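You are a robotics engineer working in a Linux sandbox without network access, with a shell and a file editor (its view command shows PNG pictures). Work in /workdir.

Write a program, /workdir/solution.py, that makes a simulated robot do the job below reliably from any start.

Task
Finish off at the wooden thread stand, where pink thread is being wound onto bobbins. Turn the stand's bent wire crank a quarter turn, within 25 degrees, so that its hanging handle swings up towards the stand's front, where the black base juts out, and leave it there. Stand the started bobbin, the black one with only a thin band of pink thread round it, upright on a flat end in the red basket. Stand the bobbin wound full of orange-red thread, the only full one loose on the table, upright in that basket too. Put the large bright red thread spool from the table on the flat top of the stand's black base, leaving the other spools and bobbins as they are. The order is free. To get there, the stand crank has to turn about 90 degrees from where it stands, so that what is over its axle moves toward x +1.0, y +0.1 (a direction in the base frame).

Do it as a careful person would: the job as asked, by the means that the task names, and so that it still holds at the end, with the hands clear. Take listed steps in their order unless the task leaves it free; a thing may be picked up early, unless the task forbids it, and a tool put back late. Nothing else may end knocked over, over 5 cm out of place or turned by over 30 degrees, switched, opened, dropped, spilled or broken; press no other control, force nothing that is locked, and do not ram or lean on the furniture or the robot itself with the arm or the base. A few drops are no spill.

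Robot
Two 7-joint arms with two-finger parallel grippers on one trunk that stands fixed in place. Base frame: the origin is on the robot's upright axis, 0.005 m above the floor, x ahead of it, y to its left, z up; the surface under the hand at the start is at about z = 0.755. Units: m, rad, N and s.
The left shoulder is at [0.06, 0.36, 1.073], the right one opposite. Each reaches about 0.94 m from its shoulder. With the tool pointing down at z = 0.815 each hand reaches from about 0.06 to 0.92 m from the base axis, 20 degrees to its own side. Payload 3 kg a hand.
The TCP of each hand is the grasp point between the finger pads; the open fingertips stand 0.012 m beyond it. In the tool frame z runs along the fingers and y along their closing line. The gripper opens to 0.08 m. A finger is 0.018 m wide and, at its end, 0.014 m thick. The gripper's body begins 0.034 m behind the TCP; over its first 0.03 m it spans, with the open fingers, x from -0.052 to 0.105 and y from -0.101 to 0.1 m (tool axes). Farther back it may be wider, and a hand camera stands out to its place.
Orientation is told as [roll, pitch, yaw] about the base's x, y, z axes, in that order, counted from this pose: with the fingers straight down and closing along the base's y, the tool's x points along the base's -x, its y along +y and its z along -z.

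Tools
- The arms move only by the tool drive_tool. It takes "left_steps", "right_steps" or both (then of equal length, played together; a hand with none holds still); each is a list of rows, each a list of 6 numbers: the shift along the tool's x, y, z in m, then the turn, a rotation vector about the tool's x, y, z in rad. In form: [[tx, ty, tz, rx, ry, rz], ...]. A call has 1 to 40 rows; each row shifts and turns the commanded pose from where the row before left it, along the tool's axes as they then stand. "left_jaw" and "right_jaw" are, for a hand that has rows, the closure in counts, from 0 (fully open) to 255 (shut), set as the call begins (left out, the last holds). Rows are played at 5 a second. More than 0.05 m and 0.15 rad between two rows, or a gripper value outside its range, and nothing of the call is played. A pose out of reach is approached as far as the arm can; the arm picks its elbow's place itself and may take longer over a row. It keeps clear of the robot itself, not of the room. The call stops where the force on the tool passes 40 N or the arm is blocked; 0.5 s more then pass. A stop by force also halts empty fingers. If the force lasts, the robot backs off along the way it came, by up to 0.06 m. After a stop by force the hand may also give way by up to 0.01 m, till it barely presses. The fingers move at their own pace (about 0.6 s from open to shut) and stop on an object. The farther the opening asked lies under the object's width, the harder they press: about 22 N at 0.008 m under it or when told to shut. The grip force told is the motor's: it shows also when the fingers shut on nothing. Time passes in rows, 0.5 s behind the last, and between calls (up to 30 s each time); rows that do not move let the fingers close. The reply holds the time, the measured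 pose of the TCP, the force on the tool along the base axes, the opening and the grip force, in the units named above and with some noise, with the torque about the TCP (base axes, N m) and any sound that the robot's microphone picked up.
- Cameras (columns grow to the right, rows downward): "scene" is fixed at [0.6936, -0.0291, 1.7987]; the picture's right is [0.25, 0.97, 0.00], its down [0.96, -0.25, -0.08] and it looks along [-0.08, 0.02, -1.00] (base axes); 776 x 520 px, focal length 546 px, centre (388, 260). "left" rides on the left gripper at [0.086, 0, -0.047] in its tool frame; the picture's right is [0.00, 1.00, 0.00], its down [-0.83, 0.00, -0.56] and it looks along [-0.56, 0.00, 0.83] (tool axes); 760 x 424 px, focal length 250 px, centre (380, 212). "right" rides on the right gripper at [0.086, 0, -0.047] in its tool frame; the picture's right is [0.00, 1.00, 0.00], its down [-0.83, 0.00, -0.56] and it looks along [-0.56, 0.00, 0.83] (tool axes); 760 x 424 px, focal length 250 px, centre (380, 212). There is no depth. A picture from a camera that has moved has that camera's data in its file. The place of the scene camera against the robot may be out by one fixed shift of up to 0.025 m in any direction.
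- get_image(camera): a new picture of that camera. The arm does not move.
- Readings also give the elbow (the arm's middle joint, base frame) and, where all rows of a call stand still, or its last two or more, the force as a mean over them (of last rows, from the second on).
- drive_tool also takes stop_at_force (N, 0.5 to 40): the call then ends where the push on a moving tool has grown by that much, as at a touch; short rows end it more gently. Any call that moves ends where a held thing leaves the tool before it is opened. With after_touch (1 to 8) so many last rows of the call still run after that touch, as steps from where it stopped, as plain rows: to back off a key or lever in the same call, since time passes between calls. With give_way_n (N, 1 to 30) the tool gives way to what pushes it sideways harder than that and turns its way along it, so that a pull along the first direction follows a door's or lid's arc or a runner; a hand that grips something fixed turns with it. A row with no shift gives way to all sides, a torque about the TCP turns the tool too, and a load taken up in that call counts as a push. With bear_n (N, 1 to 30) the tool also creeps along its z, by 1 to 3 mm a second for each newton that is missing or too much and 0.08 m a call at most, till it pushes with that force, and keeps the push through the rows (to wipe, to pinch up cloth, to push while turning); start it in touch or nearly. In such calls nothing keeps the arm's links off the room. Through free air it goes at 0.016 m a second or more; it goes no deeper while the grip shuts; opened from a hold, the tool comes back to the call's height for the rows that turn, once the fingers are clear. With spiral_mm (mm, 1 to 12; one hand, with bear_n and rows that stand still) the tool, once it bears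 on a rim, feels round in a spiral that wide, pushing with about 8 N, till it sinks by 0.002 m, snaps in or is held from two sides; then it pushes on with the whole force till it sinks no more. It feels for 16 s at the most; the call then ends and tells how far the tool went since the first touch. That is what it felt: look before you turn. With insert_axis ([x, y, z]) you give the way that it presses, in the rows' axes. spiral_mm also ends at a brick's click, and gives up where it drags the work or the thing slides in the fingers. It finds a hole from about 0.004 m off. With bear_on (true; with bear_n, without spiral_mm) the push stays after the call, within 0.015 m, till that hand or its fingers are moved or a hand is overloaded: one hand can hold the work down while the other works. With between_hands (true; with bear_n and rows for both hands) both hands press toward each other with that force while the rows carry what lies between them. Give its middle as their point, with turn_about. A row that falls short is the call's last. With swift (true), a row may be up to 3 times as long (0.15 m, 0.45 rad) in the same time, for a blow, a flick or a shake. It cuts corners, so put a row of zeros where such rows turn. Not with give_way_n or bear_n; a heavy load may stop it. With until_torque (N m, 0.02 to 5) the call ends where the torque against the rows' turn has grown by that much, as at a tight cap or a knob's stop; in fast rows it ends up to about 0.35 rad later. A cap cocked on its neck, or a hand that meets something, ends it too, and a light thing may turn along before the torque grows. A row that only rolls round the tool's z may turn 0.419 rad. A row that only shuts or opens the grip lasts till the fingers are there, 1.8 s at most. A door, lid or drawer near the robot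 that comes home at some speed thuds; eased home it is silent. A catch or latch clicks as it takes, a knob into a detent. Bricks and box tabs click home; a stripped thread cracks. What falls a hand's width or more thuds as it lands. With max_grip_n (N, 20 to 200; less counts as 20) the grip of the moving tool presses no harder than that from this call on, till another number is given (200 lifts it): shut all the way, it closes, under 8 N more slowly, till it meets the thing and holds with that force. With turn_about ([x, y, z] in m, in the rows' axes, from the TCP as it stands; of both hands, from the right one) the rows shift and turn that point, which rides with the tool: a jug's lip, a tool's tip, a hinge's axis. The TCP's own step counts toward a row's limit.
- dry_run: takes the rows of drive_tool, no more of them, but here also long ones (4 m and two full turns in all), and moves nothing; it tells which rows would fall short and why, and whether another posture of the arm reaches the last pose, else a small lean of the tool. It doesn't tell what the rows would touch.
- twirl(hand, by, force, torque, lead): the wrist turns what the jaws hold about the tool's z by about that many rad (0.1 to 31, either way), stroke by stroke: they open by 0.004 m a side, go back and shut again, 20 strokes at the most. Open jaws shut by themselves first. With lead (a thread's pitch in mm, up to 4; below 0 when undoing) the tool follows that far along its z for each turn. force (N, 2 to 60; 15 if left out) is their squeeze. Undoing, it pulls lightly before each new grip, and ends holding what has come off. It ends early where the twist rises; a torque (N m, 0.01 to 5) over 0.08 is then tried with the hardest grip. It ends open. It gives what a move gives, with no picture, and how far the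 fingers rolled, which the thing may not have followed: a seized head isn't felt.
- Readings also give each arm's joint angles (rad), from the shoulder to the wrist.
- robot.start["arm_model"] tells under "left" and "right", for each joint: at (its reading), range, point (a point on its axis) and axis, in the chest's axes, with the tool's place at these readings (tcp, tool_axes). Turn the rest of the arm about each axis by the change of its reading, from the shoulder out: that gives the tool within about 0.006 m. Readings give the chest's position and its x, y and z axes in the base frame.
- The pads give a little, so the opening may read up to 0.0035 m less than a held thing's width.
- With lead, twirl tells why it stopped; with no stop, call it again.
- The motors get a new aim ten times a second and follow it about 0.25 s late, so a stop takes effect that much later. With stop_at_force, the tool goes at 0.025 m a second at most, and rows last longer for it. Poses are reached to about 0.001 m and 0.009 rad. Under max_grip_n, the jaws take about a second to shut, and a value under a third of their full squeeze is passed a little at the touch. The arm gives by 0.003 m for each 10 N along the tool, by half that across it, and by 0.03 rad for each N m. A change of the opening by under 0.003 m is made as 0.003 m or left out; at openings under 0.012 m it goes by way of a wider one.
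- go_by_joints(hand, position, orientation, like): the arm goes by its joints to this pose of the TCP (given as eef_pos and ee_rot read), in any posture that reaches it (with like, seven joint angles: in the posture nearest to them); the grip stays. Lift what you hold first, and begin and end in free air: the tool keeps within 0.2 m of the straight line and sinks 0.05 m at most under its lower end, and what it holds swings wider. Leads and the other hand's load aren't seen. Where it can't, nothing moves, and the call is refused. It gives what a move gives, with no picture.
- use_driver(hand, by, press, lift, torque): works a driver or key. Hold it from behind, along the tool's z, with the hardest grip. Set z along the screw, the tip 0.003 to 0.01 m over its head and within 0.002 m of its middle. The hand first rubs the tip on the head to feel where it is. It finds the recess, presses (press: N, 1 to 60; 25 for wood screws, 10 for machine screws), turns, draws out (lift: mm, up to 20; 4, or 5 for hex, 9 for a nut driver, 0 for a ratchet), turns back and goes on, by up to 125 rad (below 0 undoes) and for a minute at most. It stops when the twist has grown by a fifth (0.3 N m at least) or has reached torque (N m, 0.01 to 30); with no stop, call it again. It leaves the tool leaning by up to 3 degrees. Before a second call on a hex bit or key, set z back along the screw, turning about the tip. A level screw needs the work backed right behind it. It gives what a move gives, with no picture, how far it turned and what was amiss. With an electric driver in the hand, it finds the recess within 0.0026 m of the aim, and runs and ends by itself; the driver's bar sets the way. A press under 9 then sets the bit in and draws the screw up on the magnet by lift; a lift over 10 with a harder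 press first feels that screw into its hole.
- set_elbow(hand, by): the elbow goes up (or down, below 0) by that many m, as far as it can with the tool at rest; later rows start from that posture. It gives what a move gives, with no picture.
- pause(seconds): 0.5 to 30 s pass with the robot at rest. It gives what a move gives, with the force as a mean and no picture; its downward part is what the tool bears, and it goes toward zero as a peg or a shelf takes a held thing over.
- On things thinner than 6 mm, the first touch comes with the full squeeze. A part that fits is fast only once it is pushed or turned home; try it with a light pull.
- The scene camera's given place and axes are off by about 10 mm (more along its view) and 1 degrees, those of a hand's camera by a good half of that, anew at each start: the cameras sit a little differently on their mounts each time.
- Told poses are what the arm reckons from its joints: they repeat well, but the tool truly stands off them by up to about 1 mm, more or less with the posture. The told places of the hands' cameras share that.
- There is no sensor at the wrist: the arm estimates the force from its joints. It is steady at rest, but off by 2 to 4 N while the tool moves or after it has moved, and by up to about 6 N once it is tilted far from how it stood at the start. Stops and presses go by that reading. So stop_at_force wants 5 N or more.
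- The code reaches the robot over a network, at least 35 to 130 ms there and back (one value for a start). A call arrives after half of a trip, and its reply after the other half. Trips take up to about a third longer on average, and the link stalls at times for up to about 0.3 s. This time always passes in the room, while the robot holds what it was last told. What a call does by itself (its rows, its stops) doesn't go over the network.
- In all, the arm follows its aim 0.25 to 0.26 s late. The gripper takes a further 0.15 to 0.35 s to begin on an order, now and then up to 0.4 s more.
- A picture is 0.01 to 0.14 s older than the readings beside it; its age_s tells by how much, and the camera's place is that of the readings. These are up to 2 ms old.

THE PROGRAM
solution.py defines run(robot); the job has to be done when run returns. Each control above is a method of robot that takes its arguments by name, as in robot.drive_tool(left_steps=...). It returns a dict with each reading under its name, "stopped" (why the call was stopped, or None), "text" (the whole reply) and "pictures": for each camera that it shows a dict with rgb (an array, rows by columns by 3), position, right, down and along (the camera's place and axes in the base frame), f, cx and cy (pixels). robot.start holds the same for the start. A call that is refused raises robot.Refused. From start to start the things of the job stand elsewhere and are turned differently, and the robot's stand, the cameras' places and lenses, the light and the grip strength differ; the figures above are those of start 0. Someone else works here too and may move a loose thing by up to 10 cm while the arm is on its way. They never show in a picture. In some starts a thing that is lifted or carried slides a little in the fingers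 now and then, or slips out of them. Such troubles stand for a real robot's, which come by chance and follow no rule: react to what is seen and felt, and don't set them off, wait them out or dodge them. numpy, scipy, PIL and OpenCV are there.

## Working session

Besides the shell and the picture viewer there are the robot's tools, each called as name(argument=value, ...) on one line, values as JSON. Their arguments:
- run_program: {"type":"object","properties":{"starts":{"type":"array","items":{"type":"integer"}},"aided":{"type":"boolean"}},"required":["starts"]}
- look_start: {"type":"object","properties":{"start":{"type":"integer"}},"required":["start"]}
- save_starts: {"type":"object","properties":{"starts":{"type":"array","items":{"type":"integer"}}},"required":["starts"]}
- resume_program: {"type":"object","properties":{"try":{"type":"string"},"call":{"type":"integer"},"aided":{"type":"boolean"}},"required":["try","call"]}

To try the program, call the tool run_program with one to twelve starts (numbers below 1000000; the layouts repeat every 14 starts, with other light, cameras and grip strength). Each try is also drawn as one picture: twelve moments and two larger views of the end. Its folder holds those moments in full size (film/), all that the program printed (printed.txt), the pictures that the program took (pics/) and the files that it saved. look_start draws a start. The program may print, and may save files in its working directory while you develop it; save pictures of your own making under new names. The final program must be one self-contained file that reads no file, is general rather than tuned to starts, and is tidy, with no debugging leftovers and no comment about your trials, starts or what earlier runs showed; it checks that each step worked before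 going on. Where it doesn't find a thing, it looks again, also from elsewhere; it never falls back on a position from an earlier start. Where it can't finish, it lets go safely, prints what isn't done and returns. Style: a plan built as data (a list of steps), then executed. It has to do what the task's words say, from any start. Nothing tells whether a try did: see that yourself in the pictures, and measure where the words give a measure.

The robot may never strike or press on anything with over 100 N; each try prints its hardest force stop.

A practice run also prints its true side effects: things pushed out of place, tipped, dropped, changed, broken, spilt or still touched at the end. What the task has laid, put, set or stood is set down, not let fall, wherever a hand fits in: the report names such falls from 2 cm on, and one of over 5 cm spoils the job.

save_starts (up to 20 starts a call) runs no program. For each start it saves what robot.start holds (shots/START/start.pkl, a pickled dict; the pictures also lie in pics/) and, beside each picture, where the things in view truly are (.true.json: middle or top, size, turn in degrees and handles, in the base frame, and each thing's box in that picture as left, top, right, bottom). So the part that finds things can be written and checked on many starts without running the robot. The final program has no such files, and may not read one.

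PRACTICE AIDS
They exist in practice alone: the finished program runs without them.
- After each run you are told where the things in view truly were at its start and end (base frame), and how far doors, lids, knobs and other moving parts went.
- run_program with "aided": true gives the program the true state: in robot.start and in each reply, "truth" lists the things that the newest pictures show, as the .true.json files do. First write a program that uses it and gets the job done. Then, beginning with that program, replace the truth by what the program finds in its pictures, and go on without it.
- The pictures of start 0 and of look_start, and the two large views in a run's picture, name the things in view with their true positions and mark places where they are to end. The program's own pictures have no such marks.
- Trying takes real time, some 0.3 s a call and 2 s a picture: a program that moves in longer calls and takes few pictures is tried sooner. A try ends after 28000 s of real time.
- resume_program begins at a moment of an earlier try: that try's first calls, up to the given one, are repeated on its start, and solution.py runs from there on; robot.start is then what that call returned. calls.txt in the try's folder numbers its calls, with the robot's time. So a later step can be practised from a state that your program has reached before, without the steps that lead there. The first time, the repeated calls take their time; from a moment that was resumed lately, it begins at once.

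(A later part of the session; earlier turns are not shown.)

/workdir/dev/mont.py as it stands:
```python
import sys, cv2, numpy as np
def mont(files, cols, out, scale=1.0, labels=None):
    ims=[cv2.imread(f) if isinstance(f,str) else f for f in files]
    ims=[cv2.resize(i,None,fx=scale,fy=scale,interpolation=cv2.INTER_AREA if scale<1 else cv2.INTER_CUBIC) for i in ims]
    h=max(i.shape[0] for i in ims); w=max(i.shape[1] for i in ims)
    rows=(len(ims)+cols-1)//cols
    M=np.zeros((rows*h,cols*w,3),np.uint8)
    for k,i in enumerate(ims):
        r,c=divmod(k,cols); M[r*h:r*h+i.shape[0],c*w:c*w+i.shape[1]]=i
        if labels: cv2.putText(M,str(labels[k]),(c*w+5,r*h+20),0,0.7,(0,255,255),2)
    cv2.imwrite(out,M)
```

run_program(starts=[0,1,2,7,8,9], aided=true)

```text
start 0: the program ran to its end; ended at 61 s after 65 calls; force stops 0; side effects: none; picture: runs/006_start0/film.png
truly, at the start (base frame, m): stand crank middle [0.925, 0.047, 0.955], turned to 0.0 degrees (shut 0.0, open 360.0); started bobbin middle [0.658, 0.054, 0.77], turned -121.0 degrees; red basket top [0.806, -0.138, 0.758], turned -88.0 degrees; wound bobbin middle [0.53, -0.102, 0.77], turned 166.0 degrees; large thread spool middle [0.498, 0.171, 0.774], turned -84.0 degrees; thread stand base top [0.842, 0.111, 0.833], turned -84.0 degrees; empty bobbin middle [0.702, 0.252, 0.77], turned -23.0 degrees; empty bobbin middle [0.657, 0.29, 0.77], turned -45.0 degrees; right lid clip middle [0.621, 0.428, 0.849], turned to 0.0 degrees (shut 0.0, open 95.0); empty bobbin middle [0.691, 0.285, 0.77], turned -45.0 degrees; empty bobbin middle [0.676, 0.319, 0.77], turned -70.0 degrees; supply spool middle [0.921, 0.115, 0.969], turned to 0.0 degrees (shut 0.0, open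 360.0); empty bobbin middle [0.734, 0.282, 0.77], turned -79.0 degrees; empty bobbin middle [0.713, 0.317, 0.77], turned -24.0 degrees; empty bobbin middle [0.664, 0.352, 0.77], turned -33.0 degrees; small thread spool middle [0.861, 0.119, 0.842], turned -107.0 degrees
truly, at the end (base frame, m): stand crank middle [0.925, 0.047, 0.955], turned to 0.0 degrees (shut 0.0, open 360.0); started bobbin middle [0.658, 0.054, 0.77], turned -121.0 degrees; red basket top [0.806, -0.138, 0.758], turned -88.0 degrees; wound bobbin middle [0.53, -0.102, 0.77], turned 166.0 degrees; large thread spool middle [0.498, 0.171, 0.774], turned -84.0 degrees; thread stand base top [0.842, 0.111, 0.833], turned -84.0 degrees; empty bobbin middle [0.657, 0.29, 0.77], turned -45.0 degrees; empty bobbin middle [0.702, 0.252, 0.77], turned -23.0 degrees; empty bobbin middle [0.691, 0.285, 0.77], turned -45.0 degrees; empty bobbin middle [0.676, 0.319, 0.77], turned -70.0 degrees; empty bobbin middle [0.664, 0.352, 0.77], turned -33.0 degrees; empty bobbin middle [0.734, 0.282, 0.77], turned -79.0 degrees; empty bobbin middle [0.713, 0.317, 0.77], turned -24.0 degrees; empty bobbin middle [0.699, 0.348, 0.77], turned -59.0 degrees; right lid clip middle [0.621, 0.428, 0.849], turned to 0.0 degrees (shut 0.0, open 95.0); empty bobbin middle [0.75, 0.321, 0.77], turned -67.0 degrees
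truly, parts that move: stand crank turns from 0 (shut) to 360 (open) degrees: 0 at the start, 0 to 0 on the way, 0 at the end; right lid clip turns from 0 (shut) to 95 (open) degrees: 0 at the start, 0 to 0 on the way, 0 at the end; supply spool turns from 0 (shut) to 360 (open) degrees: 0 at the start, 0 to 0 on the way, 0 at the end; front lid clip turns from 0 (shut) to 95 (open) degrees: 0 at the start, 0 to 0 on the way, 0 at the end; left lid clip turns from 0 (shut) to 95 (open) degrees: 0 at the start, 0 to 0 on the way, 0 at the end

start 1: the program ran to its end; ended at 71 s after 65 calls; force stops 0; side effects: none; picture: runs/006_start1/film.png
truly, at the start (base frame, m): stand crank middle [0.894, -0.104, 0.962], turned to 0.0 degrees (shut 0.0, open 360.0); started bobbin middle [0.617, 0.01, 0.777], turned -11.0 degrees; red basket top [0.741, -0.263, 0.765], turned -99.0 degrees; wound bobbin middle [0.444, -0.036, 0.777], turned 36.0 degrees; large thread spool middle [0.498, 0.1, 0.781], turned -95.0 degrees; thread stand base top [0.824, -0.025, 0.84], turned -95.0 degrees; right lid clip middle [0.668, 0.329, 0.856], turned to 0.0 degrees (shut 0.0, open 95.0); empty bobbin middle [0.677, 0.186, 0.777], turned -57.0 degrees; empty bobbin middle [0.71, 0.175, 0.777], turned -56.0 degrees; empty bobbin middle [0.702, 0.211, 0.777], turned -81.0 degrees; empty bobbin middle [0.714, 0.14, 0.777], turned -34.0 degrees; front lid clip middle [0.578, 0.402, 0.856], turned to 0.0 degrees (shut 0.0, open 95.0); empty bobbin middle [0.696, 0.245, 0.777], turned -44.0 degrees; clip lid middle [0.673, 0.395, 0.865], turned -95.0 degrees; empty bobbin middle [0.737, 0.201, 0.777], turned -35.0 degrees; empty bobbin middle [0.73, 0.235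, 0.777], turned -70.0 degrees
truly, at the end (base frame, m): stand crank middle [0.894, -0.104, 0.962], turned to 0.0 degrees (shut 0.0, open 360.0); started bobbin middle [0.617, 0.01, 0.777], turned -11.0 degrees; red basket top [0.741, -0.263, 0.765], turned -99.0 degrees; wound bobbin middle [0.444, -0.036, 0.777], turned 36.0 degrees; large thread spool middle [0.498, 0.1, 0.781], turned -95.0 degrees; thread stand base top [0.824, -0.025, 0.84], turned -95.0 degrees; empty bobbin middle [0.677, 0.186, 0.777], turned -57.0 degrees; empty bobbin middle [0.714, 0.14, 0.777], turned -34.0 degrees; empty bobbin middle [0.71, 0.175, 0.777], turned -56.0 degrees; empty bobbin middle [0.702, 0.211, 0.777], turned -81.0 degrees; empty bobbin middle [0.696, 0.245, 0.777], turned -44.0 degrees; empty bobbin middle [0.751, 0.164, 0.777], turned -90.0 degrees; empty bobbin middle [0.737, 0.201, 0.777], turned -35.0 degrees; empty bobbin middle [0.73, 0.235, 0.777], turned -70.0 degrees; right lid clip middle [0.668, 0.329, 0.856], turned to 0.0 degrees (shut 0.0, open 95.0); thread offcut middle [0.781, 0.082, 0.762]
truly, parts that move: stand crank turns from 0 (shut) to 360 (open) degrees: 0 at the start, 0 to 0 on the way, 0 at the end; right lid clip turns from 0 (shut) to 95 (open) degrees: 0 at the start, 0 to 0 on the way, 0 at the end; front lid clip turns from 0 (shut) to 95 (open) degrees: 0 at the start, 0 to 0 on the way, 0 at the end; supply spool turns from 0 (shut) to 360 (open) degrees: 0 at the start, 0 to 0 on the way, 0 at the end; left lid clip turns from 0 (shut) to 95 (open) degrees: 0 at the start, 0 to 0 on the way, 0 at the end; back lid clip turns from 0 (shut) to 95 (open) degrees: 0 at the start, 0 to 0 on the way, 0 at the end; tall reel box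 lid turns from 0 (shut) to 120 (open) degrees: -0 at the start, -0 to -0 on the way, -0 at the end

start 2: the program ran to its end; ended at 58 s after 65 calls; force stops 0; side effects: none; picture: runs/006_start2/film.png
truly, at the start (base frame, m): stand crank middle [0.854, -0.011, 0.965], turned to 0.0 degrees (shut 0.0, open 360.0); started bobbin middle [0.458, 0.058, 0.779], turned -36.0 degrees; red basket top [0.716, -0.183, 0.768], turned -94.0 degrees; wound bobbin middle [0.444, -0.031, 0.779], turned -57.0 degrees; large thread spool middle [0.443, 0.158, 0.784], turned -90.0 degrees; thread stand base top [0.778, 0.062, 0.843], turned -90.0 degrees; filament tape roll middle [0.547, -0.465, 0.825], turned 119.0 degrees; empty bobbin middle [0.654, 0.217, 0.779], turned -29.0 degrees; open carton middle [0.643, -0.422, 0.811], turned -95.0 degrees; empty bobbin middle [0.613, 0.259, 0.779], turned -52.0 degrees; empty bobbin middle [0.647, 0.251, 0.779], turned -51.0 degrees; wound bobbin middle [0.723, -0.262, 0.783], turned -12.0 degrees; right lid clip middle [0.592, 0.4, 0.859], turned to 0.0 degrees (shut 0.0, open 95.0); gold line spool middle [0.714, -0.449, 0.814], turned -90.0 degrees; red basket middle [0.716, -0.183, 0.807], turned -94.0 degrees; empty bobbin middle [0.636, 0.286, 0.779], turned -76.0 degrees
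truly, at the end (base frame, m): stand crank middle [0.854, -0.011, 0.965], turned to 0.0 degrees (shut 0.0, open 360.0); started bobbin middle [0.458, 0.058, 0.779], turned -36.0 degrees; red basket top [0.716, -0.183, 0.768], turned -94.0 degrees; wound bobbin middle [0.444, -0.031, 0.779], turned -57.0 degrees; large thread spool middle [0.443, 0.158, 0.784], turned -90.0 degrees; thread stand base top [0.778, 0.062, 0.843], turned -90.0 degrees; empty bobbin middle [0.613, 0.259, 0.779], turned -52.0 degrees; empty bobbin middle [0.654, 0.217, 0.779], turned -29.0 degrees; empty bobbin middle [0.647, 0.251, 0.779], turned -51.0 degrees; empty bobbin middle [0.636, 0.286, 0.779], turned -76.0 degrees; empty bobbin middle [0.627, 0.319, 0.779], turned -39.0 degrees; empty bobbin middle [0.689, 0.243, 0.779], turned -85.0 degrees; empty bobbin middle [0.672, 0.28, 0.779], turned -30.0 degrees; empty bobbin middle [0.662, 0.312, 0.779], turned -65.0 degrees; right lid clip middle [0.592, 0.4, 0.859], turned to 0.0 degrees (shut 0.0, open 95.0); empty bobbin middle [0.709, 0.28, 0.779], turned -73.0 degrees
truly, parts that move: stand crank turns from 0 (shut) to 360 (open) degrees: 0 at the start, 0 to 0 on the way, 0 at the end; right lid clip turns from 0 (shut) to 95 (open) degrees: 0 at the start, 0 to 0 on the way, 0 at the end; front lid clip turns from 0 (shut) to 95 (open) degrees: 0 at the start, 0 to 0 on the way, 0 at the end; supply spool turns from 0 (shut) to 360 (open) degrees: 0 at the start, 0 to 0 on the way, 0 at the end; back lid clip turns from 0 (shut) to 95 (open) degrees: 0 at the start, 0 to 0 on the way, 0 at the end; tall reel box lid turns from 0 (shut) to 120 (open) degrees: -0 at the start, -0 to -0 on the way, -0 at the end

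start 7: the program ran to its end; ended at 61 s after 65 calls; force stops 0; side effects: none; picture: runs/006_start7/film.png
truly, at the start (base frame, m): stand crank middle [0.933, -0.121, 0.96], turned to 0.0 degrees (shut 0.0, open 360.0); started bobbin middle [0.615, 0.009, 0.774], turned 115.0 degrees; red basket top [0.777, -0.277, 0.763], turned -100.0 degrees; wound bobbin middle [0.534, -0.173, 0.774], turned 17.0 degrees; large thread spool middle [0.542, 0.091, 0.779], turned -96.0 degrees; thread stand base top [0.865, -0.04, 0.838], turned -96.0 degrees; right lid clip middle [0.717, 0.316, 0.854], turned to 0.0 degrees (shut 0.0, open 95.0); front lid clip middle [0.629, 0.392, 0.854], turned to 0.0 degrees (shut 0.0, open 95.0); clip lid middle [0.724, 0.382, 0.863], turned -96.0 degrees; filament tape roll middle [0.579, -0.539, 0.82], turned 112.0 degrees; empty bobbin middle [0.723, 0.174, 0.774], turned -58.0 degrees; empty bobbin middle [0.743, 0.232, 0.774], turned -45.0 degrees; empty bobbin middle [0.748, 0.198, 0.774], turned -82.0 degrees; treble hook middle [0.667, 0.351, 0.775], turned -179.0 degrees; empty bobbin middle [0.755, 0.162, 0.774], turned -57.0 degrees; treble hook middle [0.663, 0.368, 0.775], turned 169.0 degrees
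truly, at the end (base frame, m): stand crank middle [0.933, -0.121, 0.96], turned to 0.0 degrees (shut 0.0, open 360.0); started bobbin middle [0.615, 0.009, 0.774], turned 115.0 degrees; red basket top [0.777, -0.277, 0.763], turned -100.0 degrees; wound bobbin middle [0.534, -0.173, 0.774], turned 17.0 degrees; large thread spool middle [0.542, 0.091, 0.779], turned -96.0 degrees; thread stand base top [0.865, -0.04, 0.838], turned -96.0 degrees; empty bobbin middle [0.723, 0.174, 0.774], turned -58.0 degrees; empty bobbin middle [0.759, 0.127, 0.774], turned -36.0 degrees; empty bobbin middle [0.755, 0.162, 0.774], turned -57.0 degrees; empty bobbin middle [0.748, 0.198, 0.774], turned -82.0 degrees; empty bobbin middle [0.743, 0.232, 0.774], turned -45.0 degrees; empty bobbin middle [0.797, 0.149, 0.774], turned -91.0 degrees; empty bobbin middle [0.784, 0.188, 0.774], turned -37.0 degrees; empty bobbin middle [0.777, 0.221, 0.774], turned -71.0 degrees; right lid clip middle [0.717, 0.316, 0.854], turned to 0.0 degrees (shut 0.0, open 95.0); thread offcut middle [0.825, 0.067, 0.76]
truly, parts that move: stand crank turns from 0 (shut) to 360 (open) degrees: 0 at the start, 0 to 0 on the way, 0 at the end; right lid clip turns from 0 (shut) to 95 (open) degrees: 0 at the start, 0 to 0 on the way, 0 at the end; front lid clip turns from 0 (shut) to 95 (open) degrees: 0 at the start, 0 to 0 on the way, 0 at the end; supply spool turns from 0 (shut) to 360 (open) degrees: 0 at the start, 0 to 0 on the way, 0 at the end; left lid clip turns from 0 (shut) to 95 (open) degrees: 0 at the start, 0 to 0 on the way, 0 at the end; back lid clip turns from 0 (shut) to 95 (open) degrees: 0 at the start, 0 to 0 on the way, 0 at the end

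start 8: the program ran to its end; ended at 62 s after 65 calls; force stops 0; side effects: none; picture: runs/006_start8/film.png
truly, at the start (base frame, m): stand crank middle [0.93, -0.073, 0.953], turned to 0.0 degrees (shut 0.0, open 360.0); started bobbin middle [0.657, 0.024, 0.767], turned -50.0 degrees; red basket top [0.773, -0.227, 0.756], turned -101.0 degrees; wound bobbin middle [0.516, -0.012, 0.767], turned 112.0 degrees; large thread spool middle [0.541, 0.142, 0.772], turned -96.0 degrees; thread stand base top [0.863, 0.008, 0.831], turned -96.0 degrees; filament tape roll middle [0.576, -0.488, 0.811], turned 112.0 degrees; open carton middle [0.673, -0.458, 0.798], turned -102.0 degrees; front lid clip middle [0.63, 0.442, 0.847], turned to 0.0 degrees (shut 0.0, open 95.0); right lid clip middle [0.718, 0.366, 0.847], turned to 0.0 degrees (shut 0.0, open 95.0); gold line spool middle [0.737, -0.491, 0.802], turned -96.0 degrees; wound bobbin middle [0.677, -0.508, 0.772], turned -3.0 degrees; empty bobbin middle [0.722, 0.223, 0.767], turned -58.0 degrees; clip lid middle [0.725, 0.432, 0.856], turned -96.0 degrees; wound bobbin middle [0.771, -0.304, 0.771], turned -19.0 degrees; tan line spool middle [0.737, -0.491, 0.772], turned -66.0 degrees
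truly, at the end (base frame, m): stand crank middle [0.93, -0.073, 0.953], turned to 0.0 degrees (shut 0.0, open 360.0); started bobbin middle [0.657, 0.024, 0.767], turned -50.0 degrees; red basket top [0.773, -0.227, 0.756], turned -101.0 degrees; wound bobbin middle [0.516, -0.012, 0.767], turned 112.0 degrees; large thread spool middle [0.541, 0.142, 0.772], turned -96.0 degrees; thread stand base top [0.863, 0.008, 0.831], turned -96.0 degrees; empty bobbin middle [0.722, 0.223, 0.767], turned -58.0 degrees; empty bobbin middle [0.758, 0.176, 0.767], turned -36.0 degrees; empty bobbin middle [0.755, 0.211, 0.767], turned -57.0 degrees; empty bobbin middle [0.748, 0.247, 0.767], turned -83.0 degrees; empty bobbin middle [0.743, 0.282, 0.767], turned -46.0 degrees; empty bobbin middle [0.796, 0.198, 0.767], turned -91.0 degrees; empty bobbin middle [0.783, 0.237, 0.767], turned -37.0 degrees; empty bobbin middle [0.777, 0.271, 0.767], turned -72.0 degrees; right lid clip middle [0.718, 0.366, 0.847], turned to 0.0 degrees (shut 0.0, open 95.0); thread offcut middle [0.823, 0.116, 0.753]
truly, parts that move: stand crank turns from 0 (shut) to 360 (open) degrees: 0 at the start, 0 to 0 on the way, 0 at the end; front lid clip turns from 0 (shut) to 95 (open) degrees: 0 at the start, 0 to 0 on the way, 0 at the end; right lid clip turns from 0 (shut) to 95 (open) degrees: 0 at the start, 0 to 0 on the way, 0 at the end; supply spool turns from 0 (shut) to 360 (open) degrees: 0 at the start, 0 to 0 on the way, 0 at the end; back lid clip turns from 0 (shut) to 95 (open) degrees: 0 at the start, 0 to 0 on the way, 0 at the end; left lid clip turns from 0 (shut) to 95 (open) degrees: 0 at the start, 0 to 0 on the way, 0 at the end

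start 9: the program ran to its end; ended at 59 s after 65 calls; force stops 0; side effects: none; picture: runs/006_start9/film.png
truly, at the start (base frame, m): stand crank middle [0.92, -0.046, 0.965], turned to 0.0 degrees (shut 0.0, open 360.0); started bobbin middle [0.513, 0.038, 0.779], turned -176.0 degrees; red basket top [0.768, -0.205, 0.768], turned -99.0 degrees; wound bobbin middle [0.439, -0.019, 0.779], turned -64.0 degrees; large thread spool middle [0.524, 0.156, 0.784], turned -94.0 degrees; thread stand base top [0.85, 0.033, 0.843], turned -94.0 degrees; right lid clip middle [0.693, 0.386, 0.859], turned to 0.0 degrees (shut 0.0, open 95.0); filament tape roll middle [0.579, -0.472, 0.824], turned 114.0 degrees; empty bobbin middle [0.702, 0.243, 0.779], turned -56.0 degrees; supply spool middle [0.928, 0.021, 0.98], turned to 0.0 degrees (shut 0.0, open 360.0); empty bobbin middle [0.739, 0.197, 0.779], turned -34.0 degrees; empty bobbin middle [0.735, 0.232, 0.779], turned -55.0 degrees; empty bobbin middle [0.727, 0.268, 0.779], turned -81.0 degrees; empty bobbin middle [0.777, 0.221, 0.779], turned -89.0 degrees; empty bobbin middle [0.763, 0.259, 0.779], turned -35.0 degrees; small thread spool middle [0.87, 0.037, 0.853], turned -117.0 degrees
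truly, at the end (base frame, m): stand crank middle [0.92, -0.046, 0.965], turned to 0.0 degrees (shut 0.0, open 360.0); started bobbin middle [0.513, 0.038, 0.779], turned -176.0 degrees; red basket top [0.768, -0.205, 0.768], turned -99.0 degrees; wound bobbin middle [0.439, -0.019, 0.779], turned -64.0 degrees; large thread spool middle [0.524, 0.156, 0.784], turned -94.0 degrees; thread stand base top [0.85, 0.033, 0.843], turned -94.0 degrees; empty bobbin middle [0.702, 0.243, 0.779], turned -56.0 degrees; empty bobbin middle [0.739, 0.197, 0.779], turned -34.0 degrees; empty bobbin middle [0.735, 0.232, 0.779], turned -55.0 degrees; empty bobbin middle [0.727, 0.268, 0.779], turned -81.0 degrees; empty bobbin middle [0.721, 0.302, 0.779], turned -44.0 degrees; empty bobbin middle [0.777, 0.221, 0.779], turned -89.0 degrees; empty bobbin middle [0.763, 0.259, 0.779], turned -35.0 degrees; empty bobbin middle [0.755, 0.292, 0.779], turned -70.0 degrees; right lid clip middle [0.693, 0.386, 0.859], turned to 0.0 degrees (shut 0.0, open 95.0); thread offcut middle [0.807, 0.14, 0.766]
truly, parts that move: stand crank turns from 0 (shut) to 360 (open) degrees: 0 at the start, 0 to 0 on the way, 0 at the end; right lid clip turns from 0 (shut) to 95 (open) degrees: 0 at the start, 0 to 0 on the way, 0 at the end; supply spool turns from 0 (shut) to 360 (open) degrees: 0 at the start, 0 to 0 on the way, 0 at the end; front lid clip turns from 0 (shut) to 95 (open) degrees: 0 at the start, 0 to 0 on the way, 0 at the end; left lid clip turns from 0 (shut) to 95 (open) degrees: 0 at the start, 0 to 0 on the way, 0 at the end; back lid clip turns from 0 (shut) to 95 (open) degrees: 0 at the start, 0 to 0 on the way, 0 at the end
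```

```bash
cd /workdir; cp solution.py dev/collect.py; python3 - <<'E'
import sys,pickle; sys.path.insert(0,'dev')
from mont import mont
ims=[];lab=[]
for s,idx in [(1,[8,11,14,16,26,27]),(8,[9,13,14,17,25,29]),(9,[10,12,15,19,26,28])]:
    L=pickle.load(open(f'runs/006_start{s}/log.pkl','rb'))
    L=L[:20]+L[21:26]+L[27:]
    for i in idx:
        t,c,r=L[i]; ims.append(r['pictures'][c]['rgb'][...,::-1].copy()); lab.append(f'{s} {t}')
order=[k*6+i for i in range(6) for k in range(3)]
mont([ims[i] for i in order],3,'dev/m1.png',0.72,[lab[i] for i in order])
E
```

```text
(no output)
```

View /workdir/dev/m1.png

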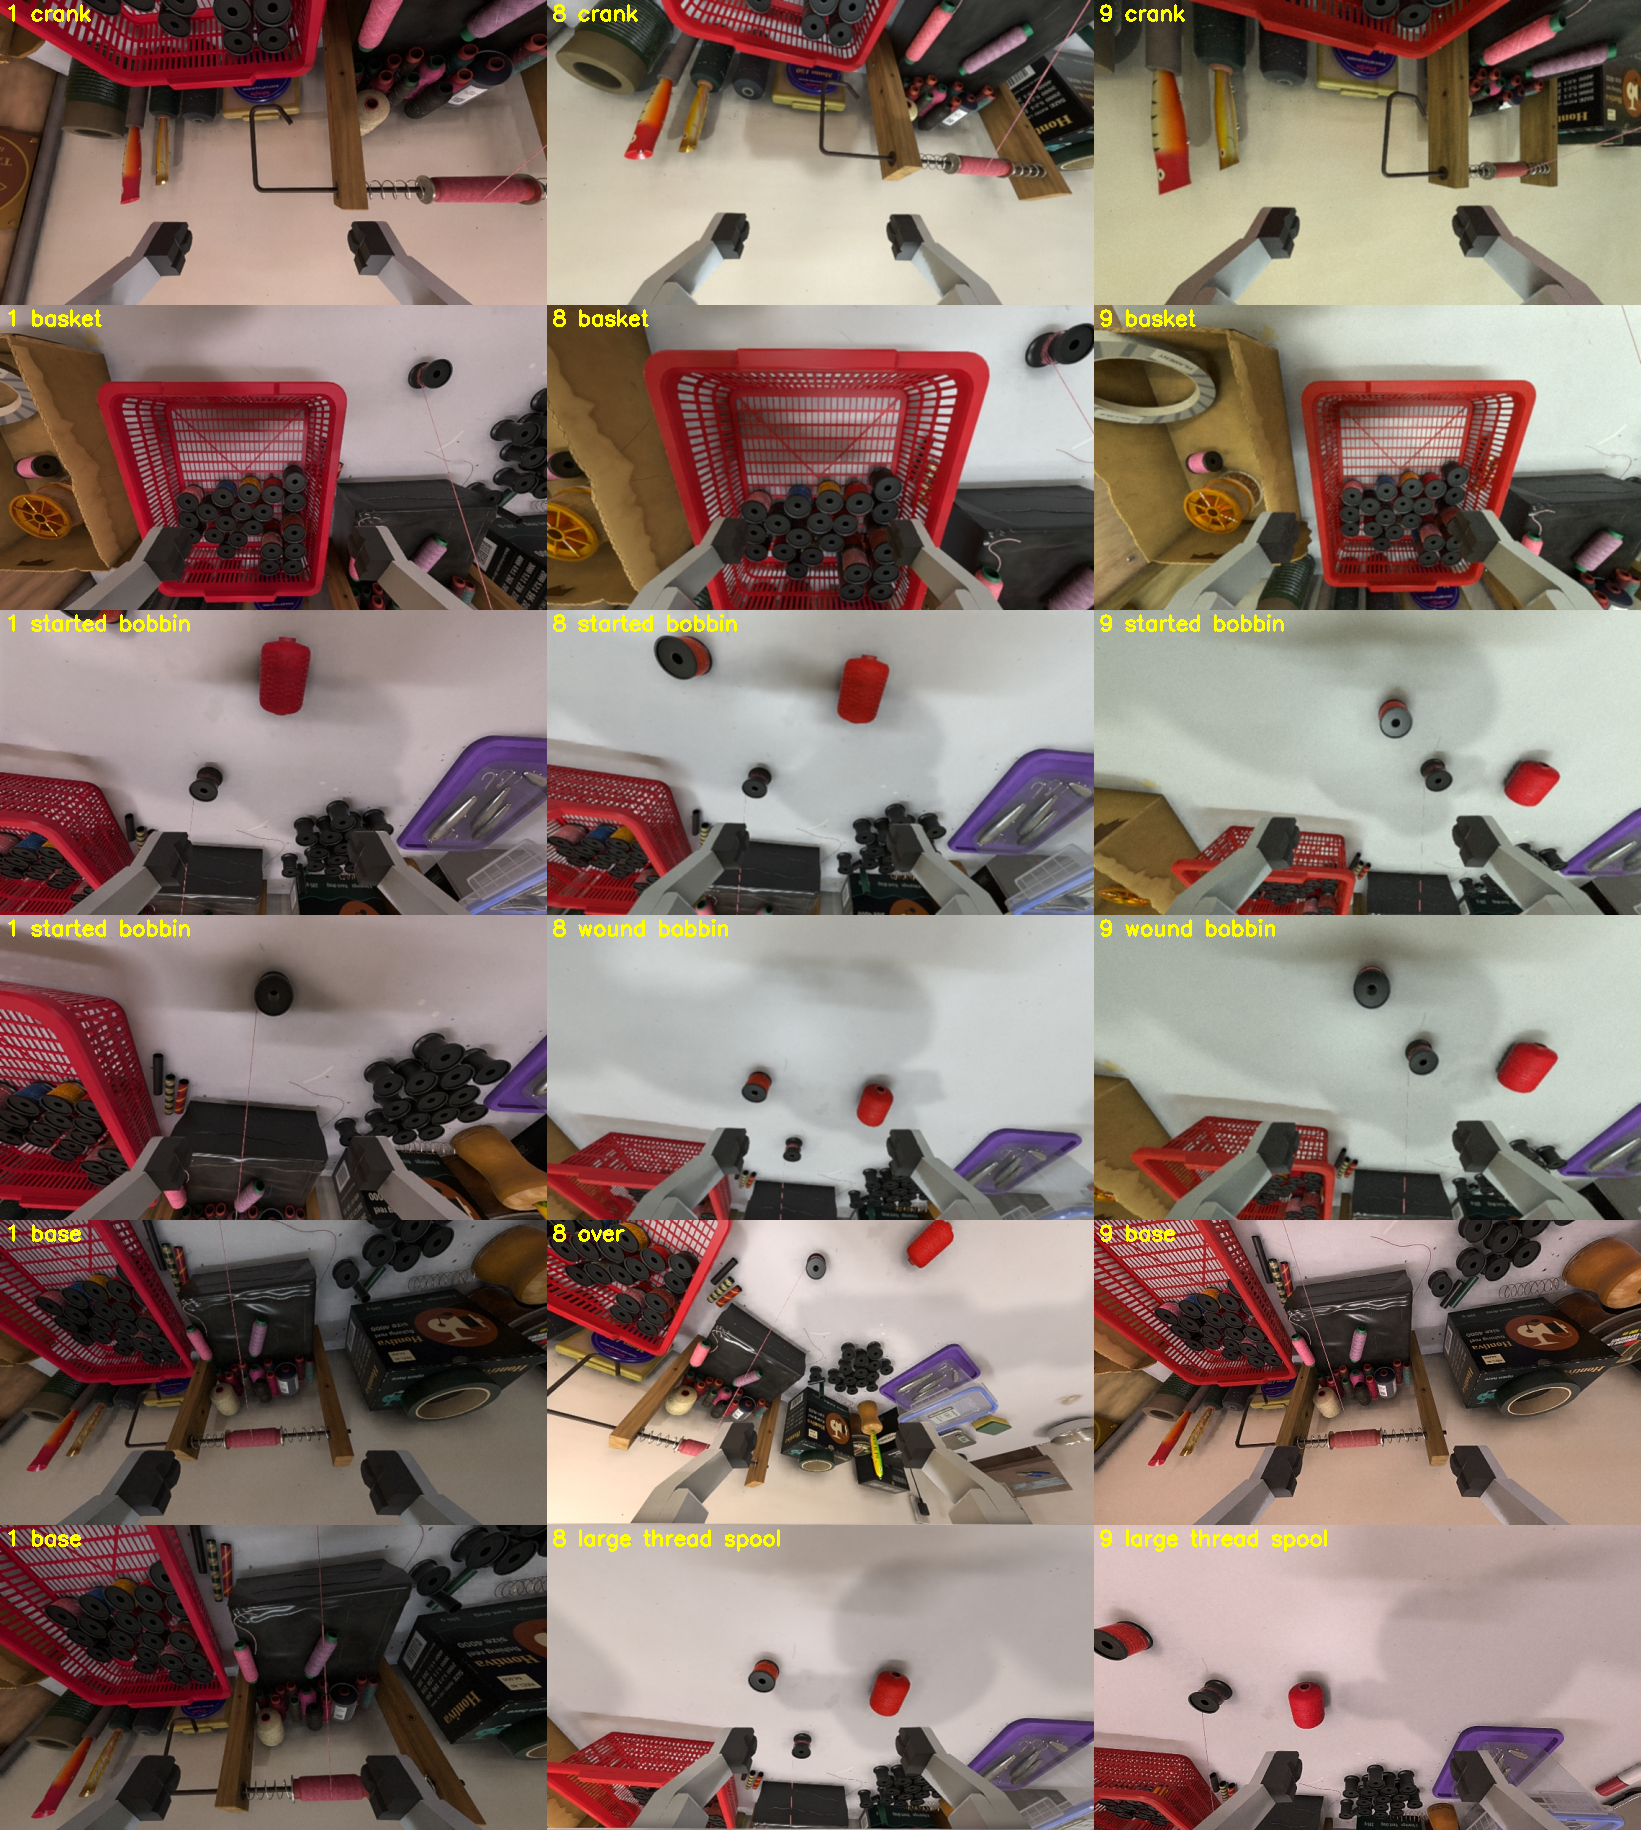

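```bash
cd /workdir; mkdir -p src; cat > src/1_base.py <<'E'
"""Finish off at the thread stand: two bobbins into the basket, the spool onto the base, the crank up.

Everything is measured with the hand cameras, whose mounts are calibrated from the first pictures.
Lengths are in metres and angles in degrees. An attitude is (roll, pitch, yaw) of the tool; a positive
pitch raises the hand's camera, a negative one points the fingers forward.
"""
import itertools
from dataclasses import dataclass, field, replace

import cv2
import numpy as np
from scipy import ndimage
from scipy.optimize import least_squares
from scipy.spatial.transform import Rotation

UP = np.array([0.0, 0.0, 1.0])
TOOL_DOWN = np.diag([-1.0, 1.0, -1.0])
CAMERA_IN_TOOL = np.array([0.086, 0.0, -0.047])
FULL_OPENING = 0.08


class Trouble(Exception):
    """A step went wrong in a way that is worth another look and another try."""


# ---------------------------------------------------------------- geometry

def yawed(angle):
    c, s = np.cos(np.radians(angle)), np.sin(np.radians(angle))
    return np.array([[c, -s, 0.0], [s, c, 0.0], [0.0, 0.0, 1.0]])


def tool_axes(attitude):
    return Rotation.from_euler("xyz", attitude, degrees=True).as_matrix() @ TOOL_DOWN


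def wrapped(angle, period=360.0):
    return (angle + period / 2) % period - period / 2


def unit(vectors):
    return vectors / np.maximum(np.linalg.norm(vectors, axis=-1, keepdims=True), 1e-12)


def grid(*axes):
    """All combinations of the given coordinates, one point per row."""
    return np.stack(np.meshgrid(*axes, indexing="ij"), axis=-1).reshape(-1, len(axes)).astype(float)


def line(start, end, count):
    return np.linspace(np.asarray(start, float), np.asarray(end, float), count)


def box_distance(points, low, high):
    """Signed distance to a box, negative inside."""
    beyond = np.maximum(np.asarray(low) - points, points - np.asarray(high))
    return np.linalg.norm(np.maximum(beyond, 0), axis=-1) + np.minimum(beyond.max(axis=-1), 0)


def disc(radius):
    size = 2 * int(round(radius)) + 1
    return cv2.getStructuringElement(cv2.MORPH_ELLIPSE, (size, size))


def sample(image, pixels, outside=0.0):
    """Interpolated values of a one-channel image at (column, row) positions."""
    return ndimage.map_coordinates(image, [pixels[..., 1], pixels[..., 0]], order=1, cval=outside,
                                   output=np.float32)


def blobs(mask, least_area):
    """The connected parts of a mask as arrays of (column, row), the largest first."""
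    count, labels, stats, _ = cv2.connectedComponentsWithStats(mask.astype(np.uint8))
    order = sorted(range(1, count), key=lambda k: -stats[k, cv2.CC_STAT_AREA])
    return [np.argwhere(labels == k)[:, ::-1].astype(float) for k in order
            if stats[k, cv2.CC_STAT_AREA] >= least_area]


E
cat > src/2_view.py <<'E'
# ---------------------------------------------------------------- pictures

class View:
    """A picture with its camera. For a hand's camera, tool is (position, axes, opening)."""

    def __init__(self, picture, tool=None, mount=np.zeros(6)):
        self.rgb, self.tool = picture["rgb"], tool
        self.focal, self.centre = picture["f"], np.array([picture["cx"], picture["cy"]]) - 0.5
        self.told_position = np.array(picture["position"], float)
        told_axes = np.column_stack([picture["right"], picture["down"], picture["along"]])
        self.told_axes = Rotation.from_matrix(told_axes).as_matrix()
        self.mount(mount)

    def mount(self, error):
        """Correct the camera by its mounting error: a turn and a shift in its own axes."""
        self.axes = self.told_axes @ Rotation.from_rotvec(error[:3]).as_matrix()
        self.position = self.told_position + self.told_axes @ error[3:]
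        self.__dict__.pop("clear", None)

    def rays(self, pixels):
        flat = (np.asarray(pixels, float) - self.centre) / self.focal
        return unit(np.concatenate([flat, np.ones_like(flat[..., :1])], axis=-1) @ self.axes.T)

    def depth(self, points):
        return (points - self.position) @ self.axes[:, 2]

    def project(self, points):
        local = (points - self.position) @ self.axes
        return local[..., :2] / np.maximum(local[..., 2:], 1e-3) * self.focal + self.centre

    def on_level(self, pixels, z):
        rays = self.rays(pixels)
        return self.position + rays * (z - self.position[2]) / np.minimum(rays[..., 2:], -1e-3)

    def sees(self, points):
        return sample(self.clear, self.project(points)) > 0.99

    @cached_property
    def clear(self):
        """1 where the hand's own fingers are not in the way."""
        mask = np.ones(self.rgb.shape[:2], np.uint8)
        if self.tool is not None:
            position, axes, opening = self.tool
            for side, section in itertools.product((-1, 1), FINGER_SECTIONS):
                corners = (section + [0, opening / 2, 0]) * [1, side, 1] @ axes.T + position
                cv2.fillConvexPoly(mask, cv2.convexHull(self.project(corners).astype(np.int32)), 0)
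        return cv2.erode(mask, disc(5))

    @cached_property
    def colour(self):
        """The picture scaled so that the pale table or wall is white, at 1."""
        smooth = cv2.GaussianBlur(self.rgb.astype(np.float32), (0, 0), 0.7)
        some = smooth[::4, ::4].reshape(-1, 3)
        some = some[some.min(axis=1) > 0.62 * some.max(axis=1)]
        pale = some[some.sum(axis=1) >= np.percentile(some.sum(axis=1), 70)]
        return smooth / np.maximum(np.median(pale, axis=0), 1)

    @cached_property
    def brightness(self):
        return self.colour.mean(axis=2)

    @cached_property
    def darkness(self):
        """High on black things, low on the table and on red things."""
        return 1 - self.colour[..., 0]

    @cached_property
    def redness(self):
        red, green, blue = np.moveaxis(self.colour, 2, 0)
        return (red - np.maximum(green, blue) - np.maximum(green - blue, 0)) / (red + 0.08)

    @cached_property
    def cluttered(self):
        """True wherever something other than the bare table shows; specks and threads don't count."""
        spread = np.ptp(self.colour, axis=2) / (self.colour.max(axis=2) + 0.05)
        mask = ((self.brightness < 0.36) | (spread > 0.33)).astype(np.uint8)
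        return cv2.morphologyEx(mask, cv2.MORPH_OPEN, np.ones((3, 3), np.uint8)) > 0

    @cached_property
    def elbow_room(self):
        """Distance in pixels to the nearest thing that hides the table."""
        solid = cv2.morphologyEx(self.cluttered.astype(np.uint8), cv2.MORPH_CLOSE, disc(6))
        return cv2.distanceTransform((solid == 0).astype(np.uint8) & self.clear, cv2.DIST_L2, 3)

    @cached_property
    def wiry(self):
        """How much each pixel looks like a thin dark line on a pale ground."""
        ground = cv2.morphologyEx(self.brightness, cv2.MORPH_CLOSE, disc(7))
        return (ground - self.brightness) / (ground + 0.15) * self.clear


FINGER_SECTIONS = [
    grid((-0.010, 0.010), (-0.001, 0.016), (0.012, -0.006)),
    np.vstack([grid((-0.010, 0.010), (0.004, 0.016), (-0.004,)), grid((-0.012, 0.012), (0.012, 0.027), (-0.024,))]),
    grid((-0.012, 0.012), (0.0, 0.027), (-0.024, -0.04)),
]


def epipolar_misses(first, second, pixels_a, pixels_b):
    """By how many pixels the rays of matched points miss each other."""
    rays_a, rays_b = first.rays(pixels_a), second.rays(pixels_b)
    across_a = np.cross(second.position - first.position, rays_a)
    across_b = np.cross(second.position - first.position, rays_b)
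    size = np.sqrt((across_a ** 2).sum(axis=1) + (across_b ** 2).sum(axis=1))
    return (across_a * rays_b).sum(axis=1) / size * first.focal


def calibrate(views):
    """The mounting error of a hand's camera that makes the rays of matched features meet."""
    sift, features, pairs = cv2.SIFT_create(2500, contrastThreshold=0.02, enable_precise_upscale=True), [], []
    for view in views:
        grey = (np.sqrt(np.clip(view.rgb.mean(axis=2) / np.percentile(view.rgb, 98), 0, 1)) * 255).astype(np.uint8)
        points, codes = sift.detectAndCompute(grey, cv2.erode(view.clear, disc(12)))
        features.append((np.array([point.pt for point in points]), np.sqrt(codes / codes.sum(axis=1)[:, None])))
    for (a, (pixels_a, codes_a)), (b, (pixels_b, codes_b)) in itertools.combinations(zip(views, features), 2):
        if np.linalg.norm(a.position - b.position) < 0.03:
            continue
        matches = np.array([(best.queryIdx, best.trainIdx)
                            for best, second in cv2.BFMatcher().knnMatch(codes_a, codes_b, k=2)
                            if best.distance < 0.75 * second.distance], int).reshape(-1, 2)
        matched_a, matched_b = pixels_a[matches[:, 0]], pixels_b[matches[:, 1]]
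        near = np.abs(epipolar_misses(a, b, matched_a, matched_b)) < 12
        pairs.append((a, b, matched_a[near], matched_b[near]))

    def misses(error):
        for view in views:
            view.mount(error)
        return np.concatenate([epipolar_misses(*pair) for pair in pairs] + [error / 0.03])

    error = np.zeros(6)
    for tolerance in (3.0, 1.0, 0.4):
        error = least_squares(misses, error, loss="cauchy", f_scale=tolerance, x_scale=0.01).x
    if (np.abs(misses(error)) < 1).sum() < 120:
        raise Trouble("too few features to calibrate the camera")
    return error


E
sed -i 's/^from dataclasses import dataclass, field, replace/from dataclasses import dataclass, field, replace\nfrom functools import cached_property/' src/1_base.py
cat > dev/build.sh <<'E'
cd /workdir; cat src/[0-9]_*.py > dev/sol.py
E
cat > dev/data.py <<'E'
import sys,pickle,glob,os,time; sys.path.insert(0,'/workdir/dev')
os.system('sh /workdir/dev/build.sh')
from sol import *
from mont import mont
np.set_printoptions(suppress=True,precision=4,linewidth=200)
def tool_of(pic):
    C=np.column_stack([pic['right'],pic['down'],pic['along']]); M=np.array([[0,-0.8268,-0.5625],[1,0,0],[0,-0.5625,0.8268]])
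    R=C@M.T; return np.array(pic['position'])-R@CAMERA_IN_TOOL,R,0.08
def load(s,run='006',cal=True):
    L=pickle.load(open(f'/workdir/runs/{run}_start{s}/log.pkl','rb')); D={}; T={}
    for t in L[0][2]['truth']: T.setdefault(t['name'],t)
    for tag,cam,r in L[1:]:
        p=r['pictures'][cam]; D.setdefault((cam,tag),[]).append(View(p,tool_of(p) if cam!='scene' else None))
    if cal:
        m=pickle.load(open('/workdir/dev/mounts.pkl','rb'))
        for (cam,tag),vs in D.items():
            if cam!='scene':
                for v in vs: v.mount(m[s,cam])
    return D,T
STARTS=[0,1,2,7,8,9]
def bgr(v): return v.rgb[...,::-1].copy()
def dots(im,px,c=(0,255,255),k=1):
    for p in np.atleast_2d(px):
        if np.all(np.abs(p)<5000): cv2.circle(im,(int(round((p[0]+.5)*k)),int(round((p[1]+.5)*k))),1,c,-1)
E
python3 - <<'E'
import sys; sys.path.insert(0,'/workdir/dev')
from data import *
M={};ims=[]
for s in STARTS:
    D,T=load(s,cal=False)
    for h in('right','left'):
        t=time.time(); m=calibrate(D[h,'over']); t=time.time()-t; M[s,h]=m
        v=D[h,'wound bobbin' if h=='right' else 'large thread spool'][0]
        al=[v for k,vs in D.items() if k[0]==h and k[1] in('over','crank','basket','base') for v in vs]
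        for x in al: x.mount(np.zeros(6))
        m2=calibrate(al)
        print(s,h,round(t,1),np.degrees(m[:3]).round(2),(m[3:]*1000).round(1),'| all-over',np.degrees(m2[:3]-m[:3]).round(2),((m2-m)[3:]*1000).round(1))
        v=D[h,'crank'][0] if h=='right' else D[h,'base'][0]
        v.mount(m); p,R,w=v.tool; im=cv2.resize(bgr(v),None,fx=2,fy=2,interpolation=cv2.INTER_CUBIC)
        for sd in(1,-1): dots(im,v.project(np.vstack([line([.009,sd*.04,.012],[.009,sd*.054,.012],5),line([.009,sd*.04,.012],[.009,sd*.04,-.005],5)])@R.T+p),k=2)
        e=cv2.resize(v.clear,None,fx=2,fy=2); im[cv2.morphologyEx(e,cv2.MORPH_GRADIENT,disc(1))>0]=(0,255,0)
        ims.append(np.hstack([im[540:800,380:600],im[540:800,920:1140]]))
pickle.dump(M,open('/workdir/dev/mounts.pkl','wb'))
mont(ims,4,'/workdir/dev/m1.png')
E
```

```text
0 right 1.6 [-0.38  0.34 -0.31] [-3.8  3.   1.1] | all-over [ 0.03 -0.05 -0.06] [ 0.2 -0.1 -0.7]
0 left 2.3 [0.09 0.25 0.76] [ 5.3 -1.5 -6.1] | all-over [ 0.01 -0.04 -0.02] [ 0.3  0.3 -0. ]
1 right 2.4 [0.17 0.31 0.14] [-0.4 -0.9  8. ] | all-over [ 0.01 -0.08 -0.05] [ 0.5  0.1 -1. ]
1 left 2.1 [ 0.49  0.25 -0.14] [ 1.7  1.1 18.5] | all-over [-0.01 -0.02  0.09] [ 0.3 -0.3 -0. ]
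2 right 2.6 [-0.49  0.18 -0.04] [-4.2  1.8 -3.2] | all-over [ 0.06 -0.07 -0.16] [0.6 0.8 0.2]
2 left 1.4 [ 0.68 -0.12  0.08] [ 6.3 -0.6 -7. ] | all-over [ 0.02 -0.    0.2 ] [ 0.4  0.3 -0.5]
7 right 1.8 [ 0.13  0.47 -0.47] [-7.5  0.8  0.4] | all-over [ 0.01 -0.02 -0.02] [ 0.6 -1.3 -0.4]
7 left 2.4 [ 0.04 -0.21 -0.08] [-1.4  1.4  2.6] | all-over [ 0.01 -0.03  0.01] [ 0.3  0.2 -0.1]
8 right 2.6 [ 0.02  0.18 -0.53] [-0.2 -1.5 -5.1] | all-over [ 0.03 -0.08 -0.03] [ 0.9 -0.  -0.3]
8 left 1.9 [-0.37 -0.5   0.34] [-0.6  3.  -5.7] | all-over [-0.06  0.05 -0.03] [-0.3 -0.1  0.7]
9 right 3.0 [-0.56 -0.07  0.43] [-4.9  5.3  6.9] | all-over [ 0.09 -0.08 -0.03] [ 0.5  0.1 -1.4]
9 left 2.1 [ 0.47 -0.18  0.2 ] [-4.1 -5.6  1.3] | all-over [ 0.06 -0.15  0.03] [ 1.3  0.3 -0.1]
```

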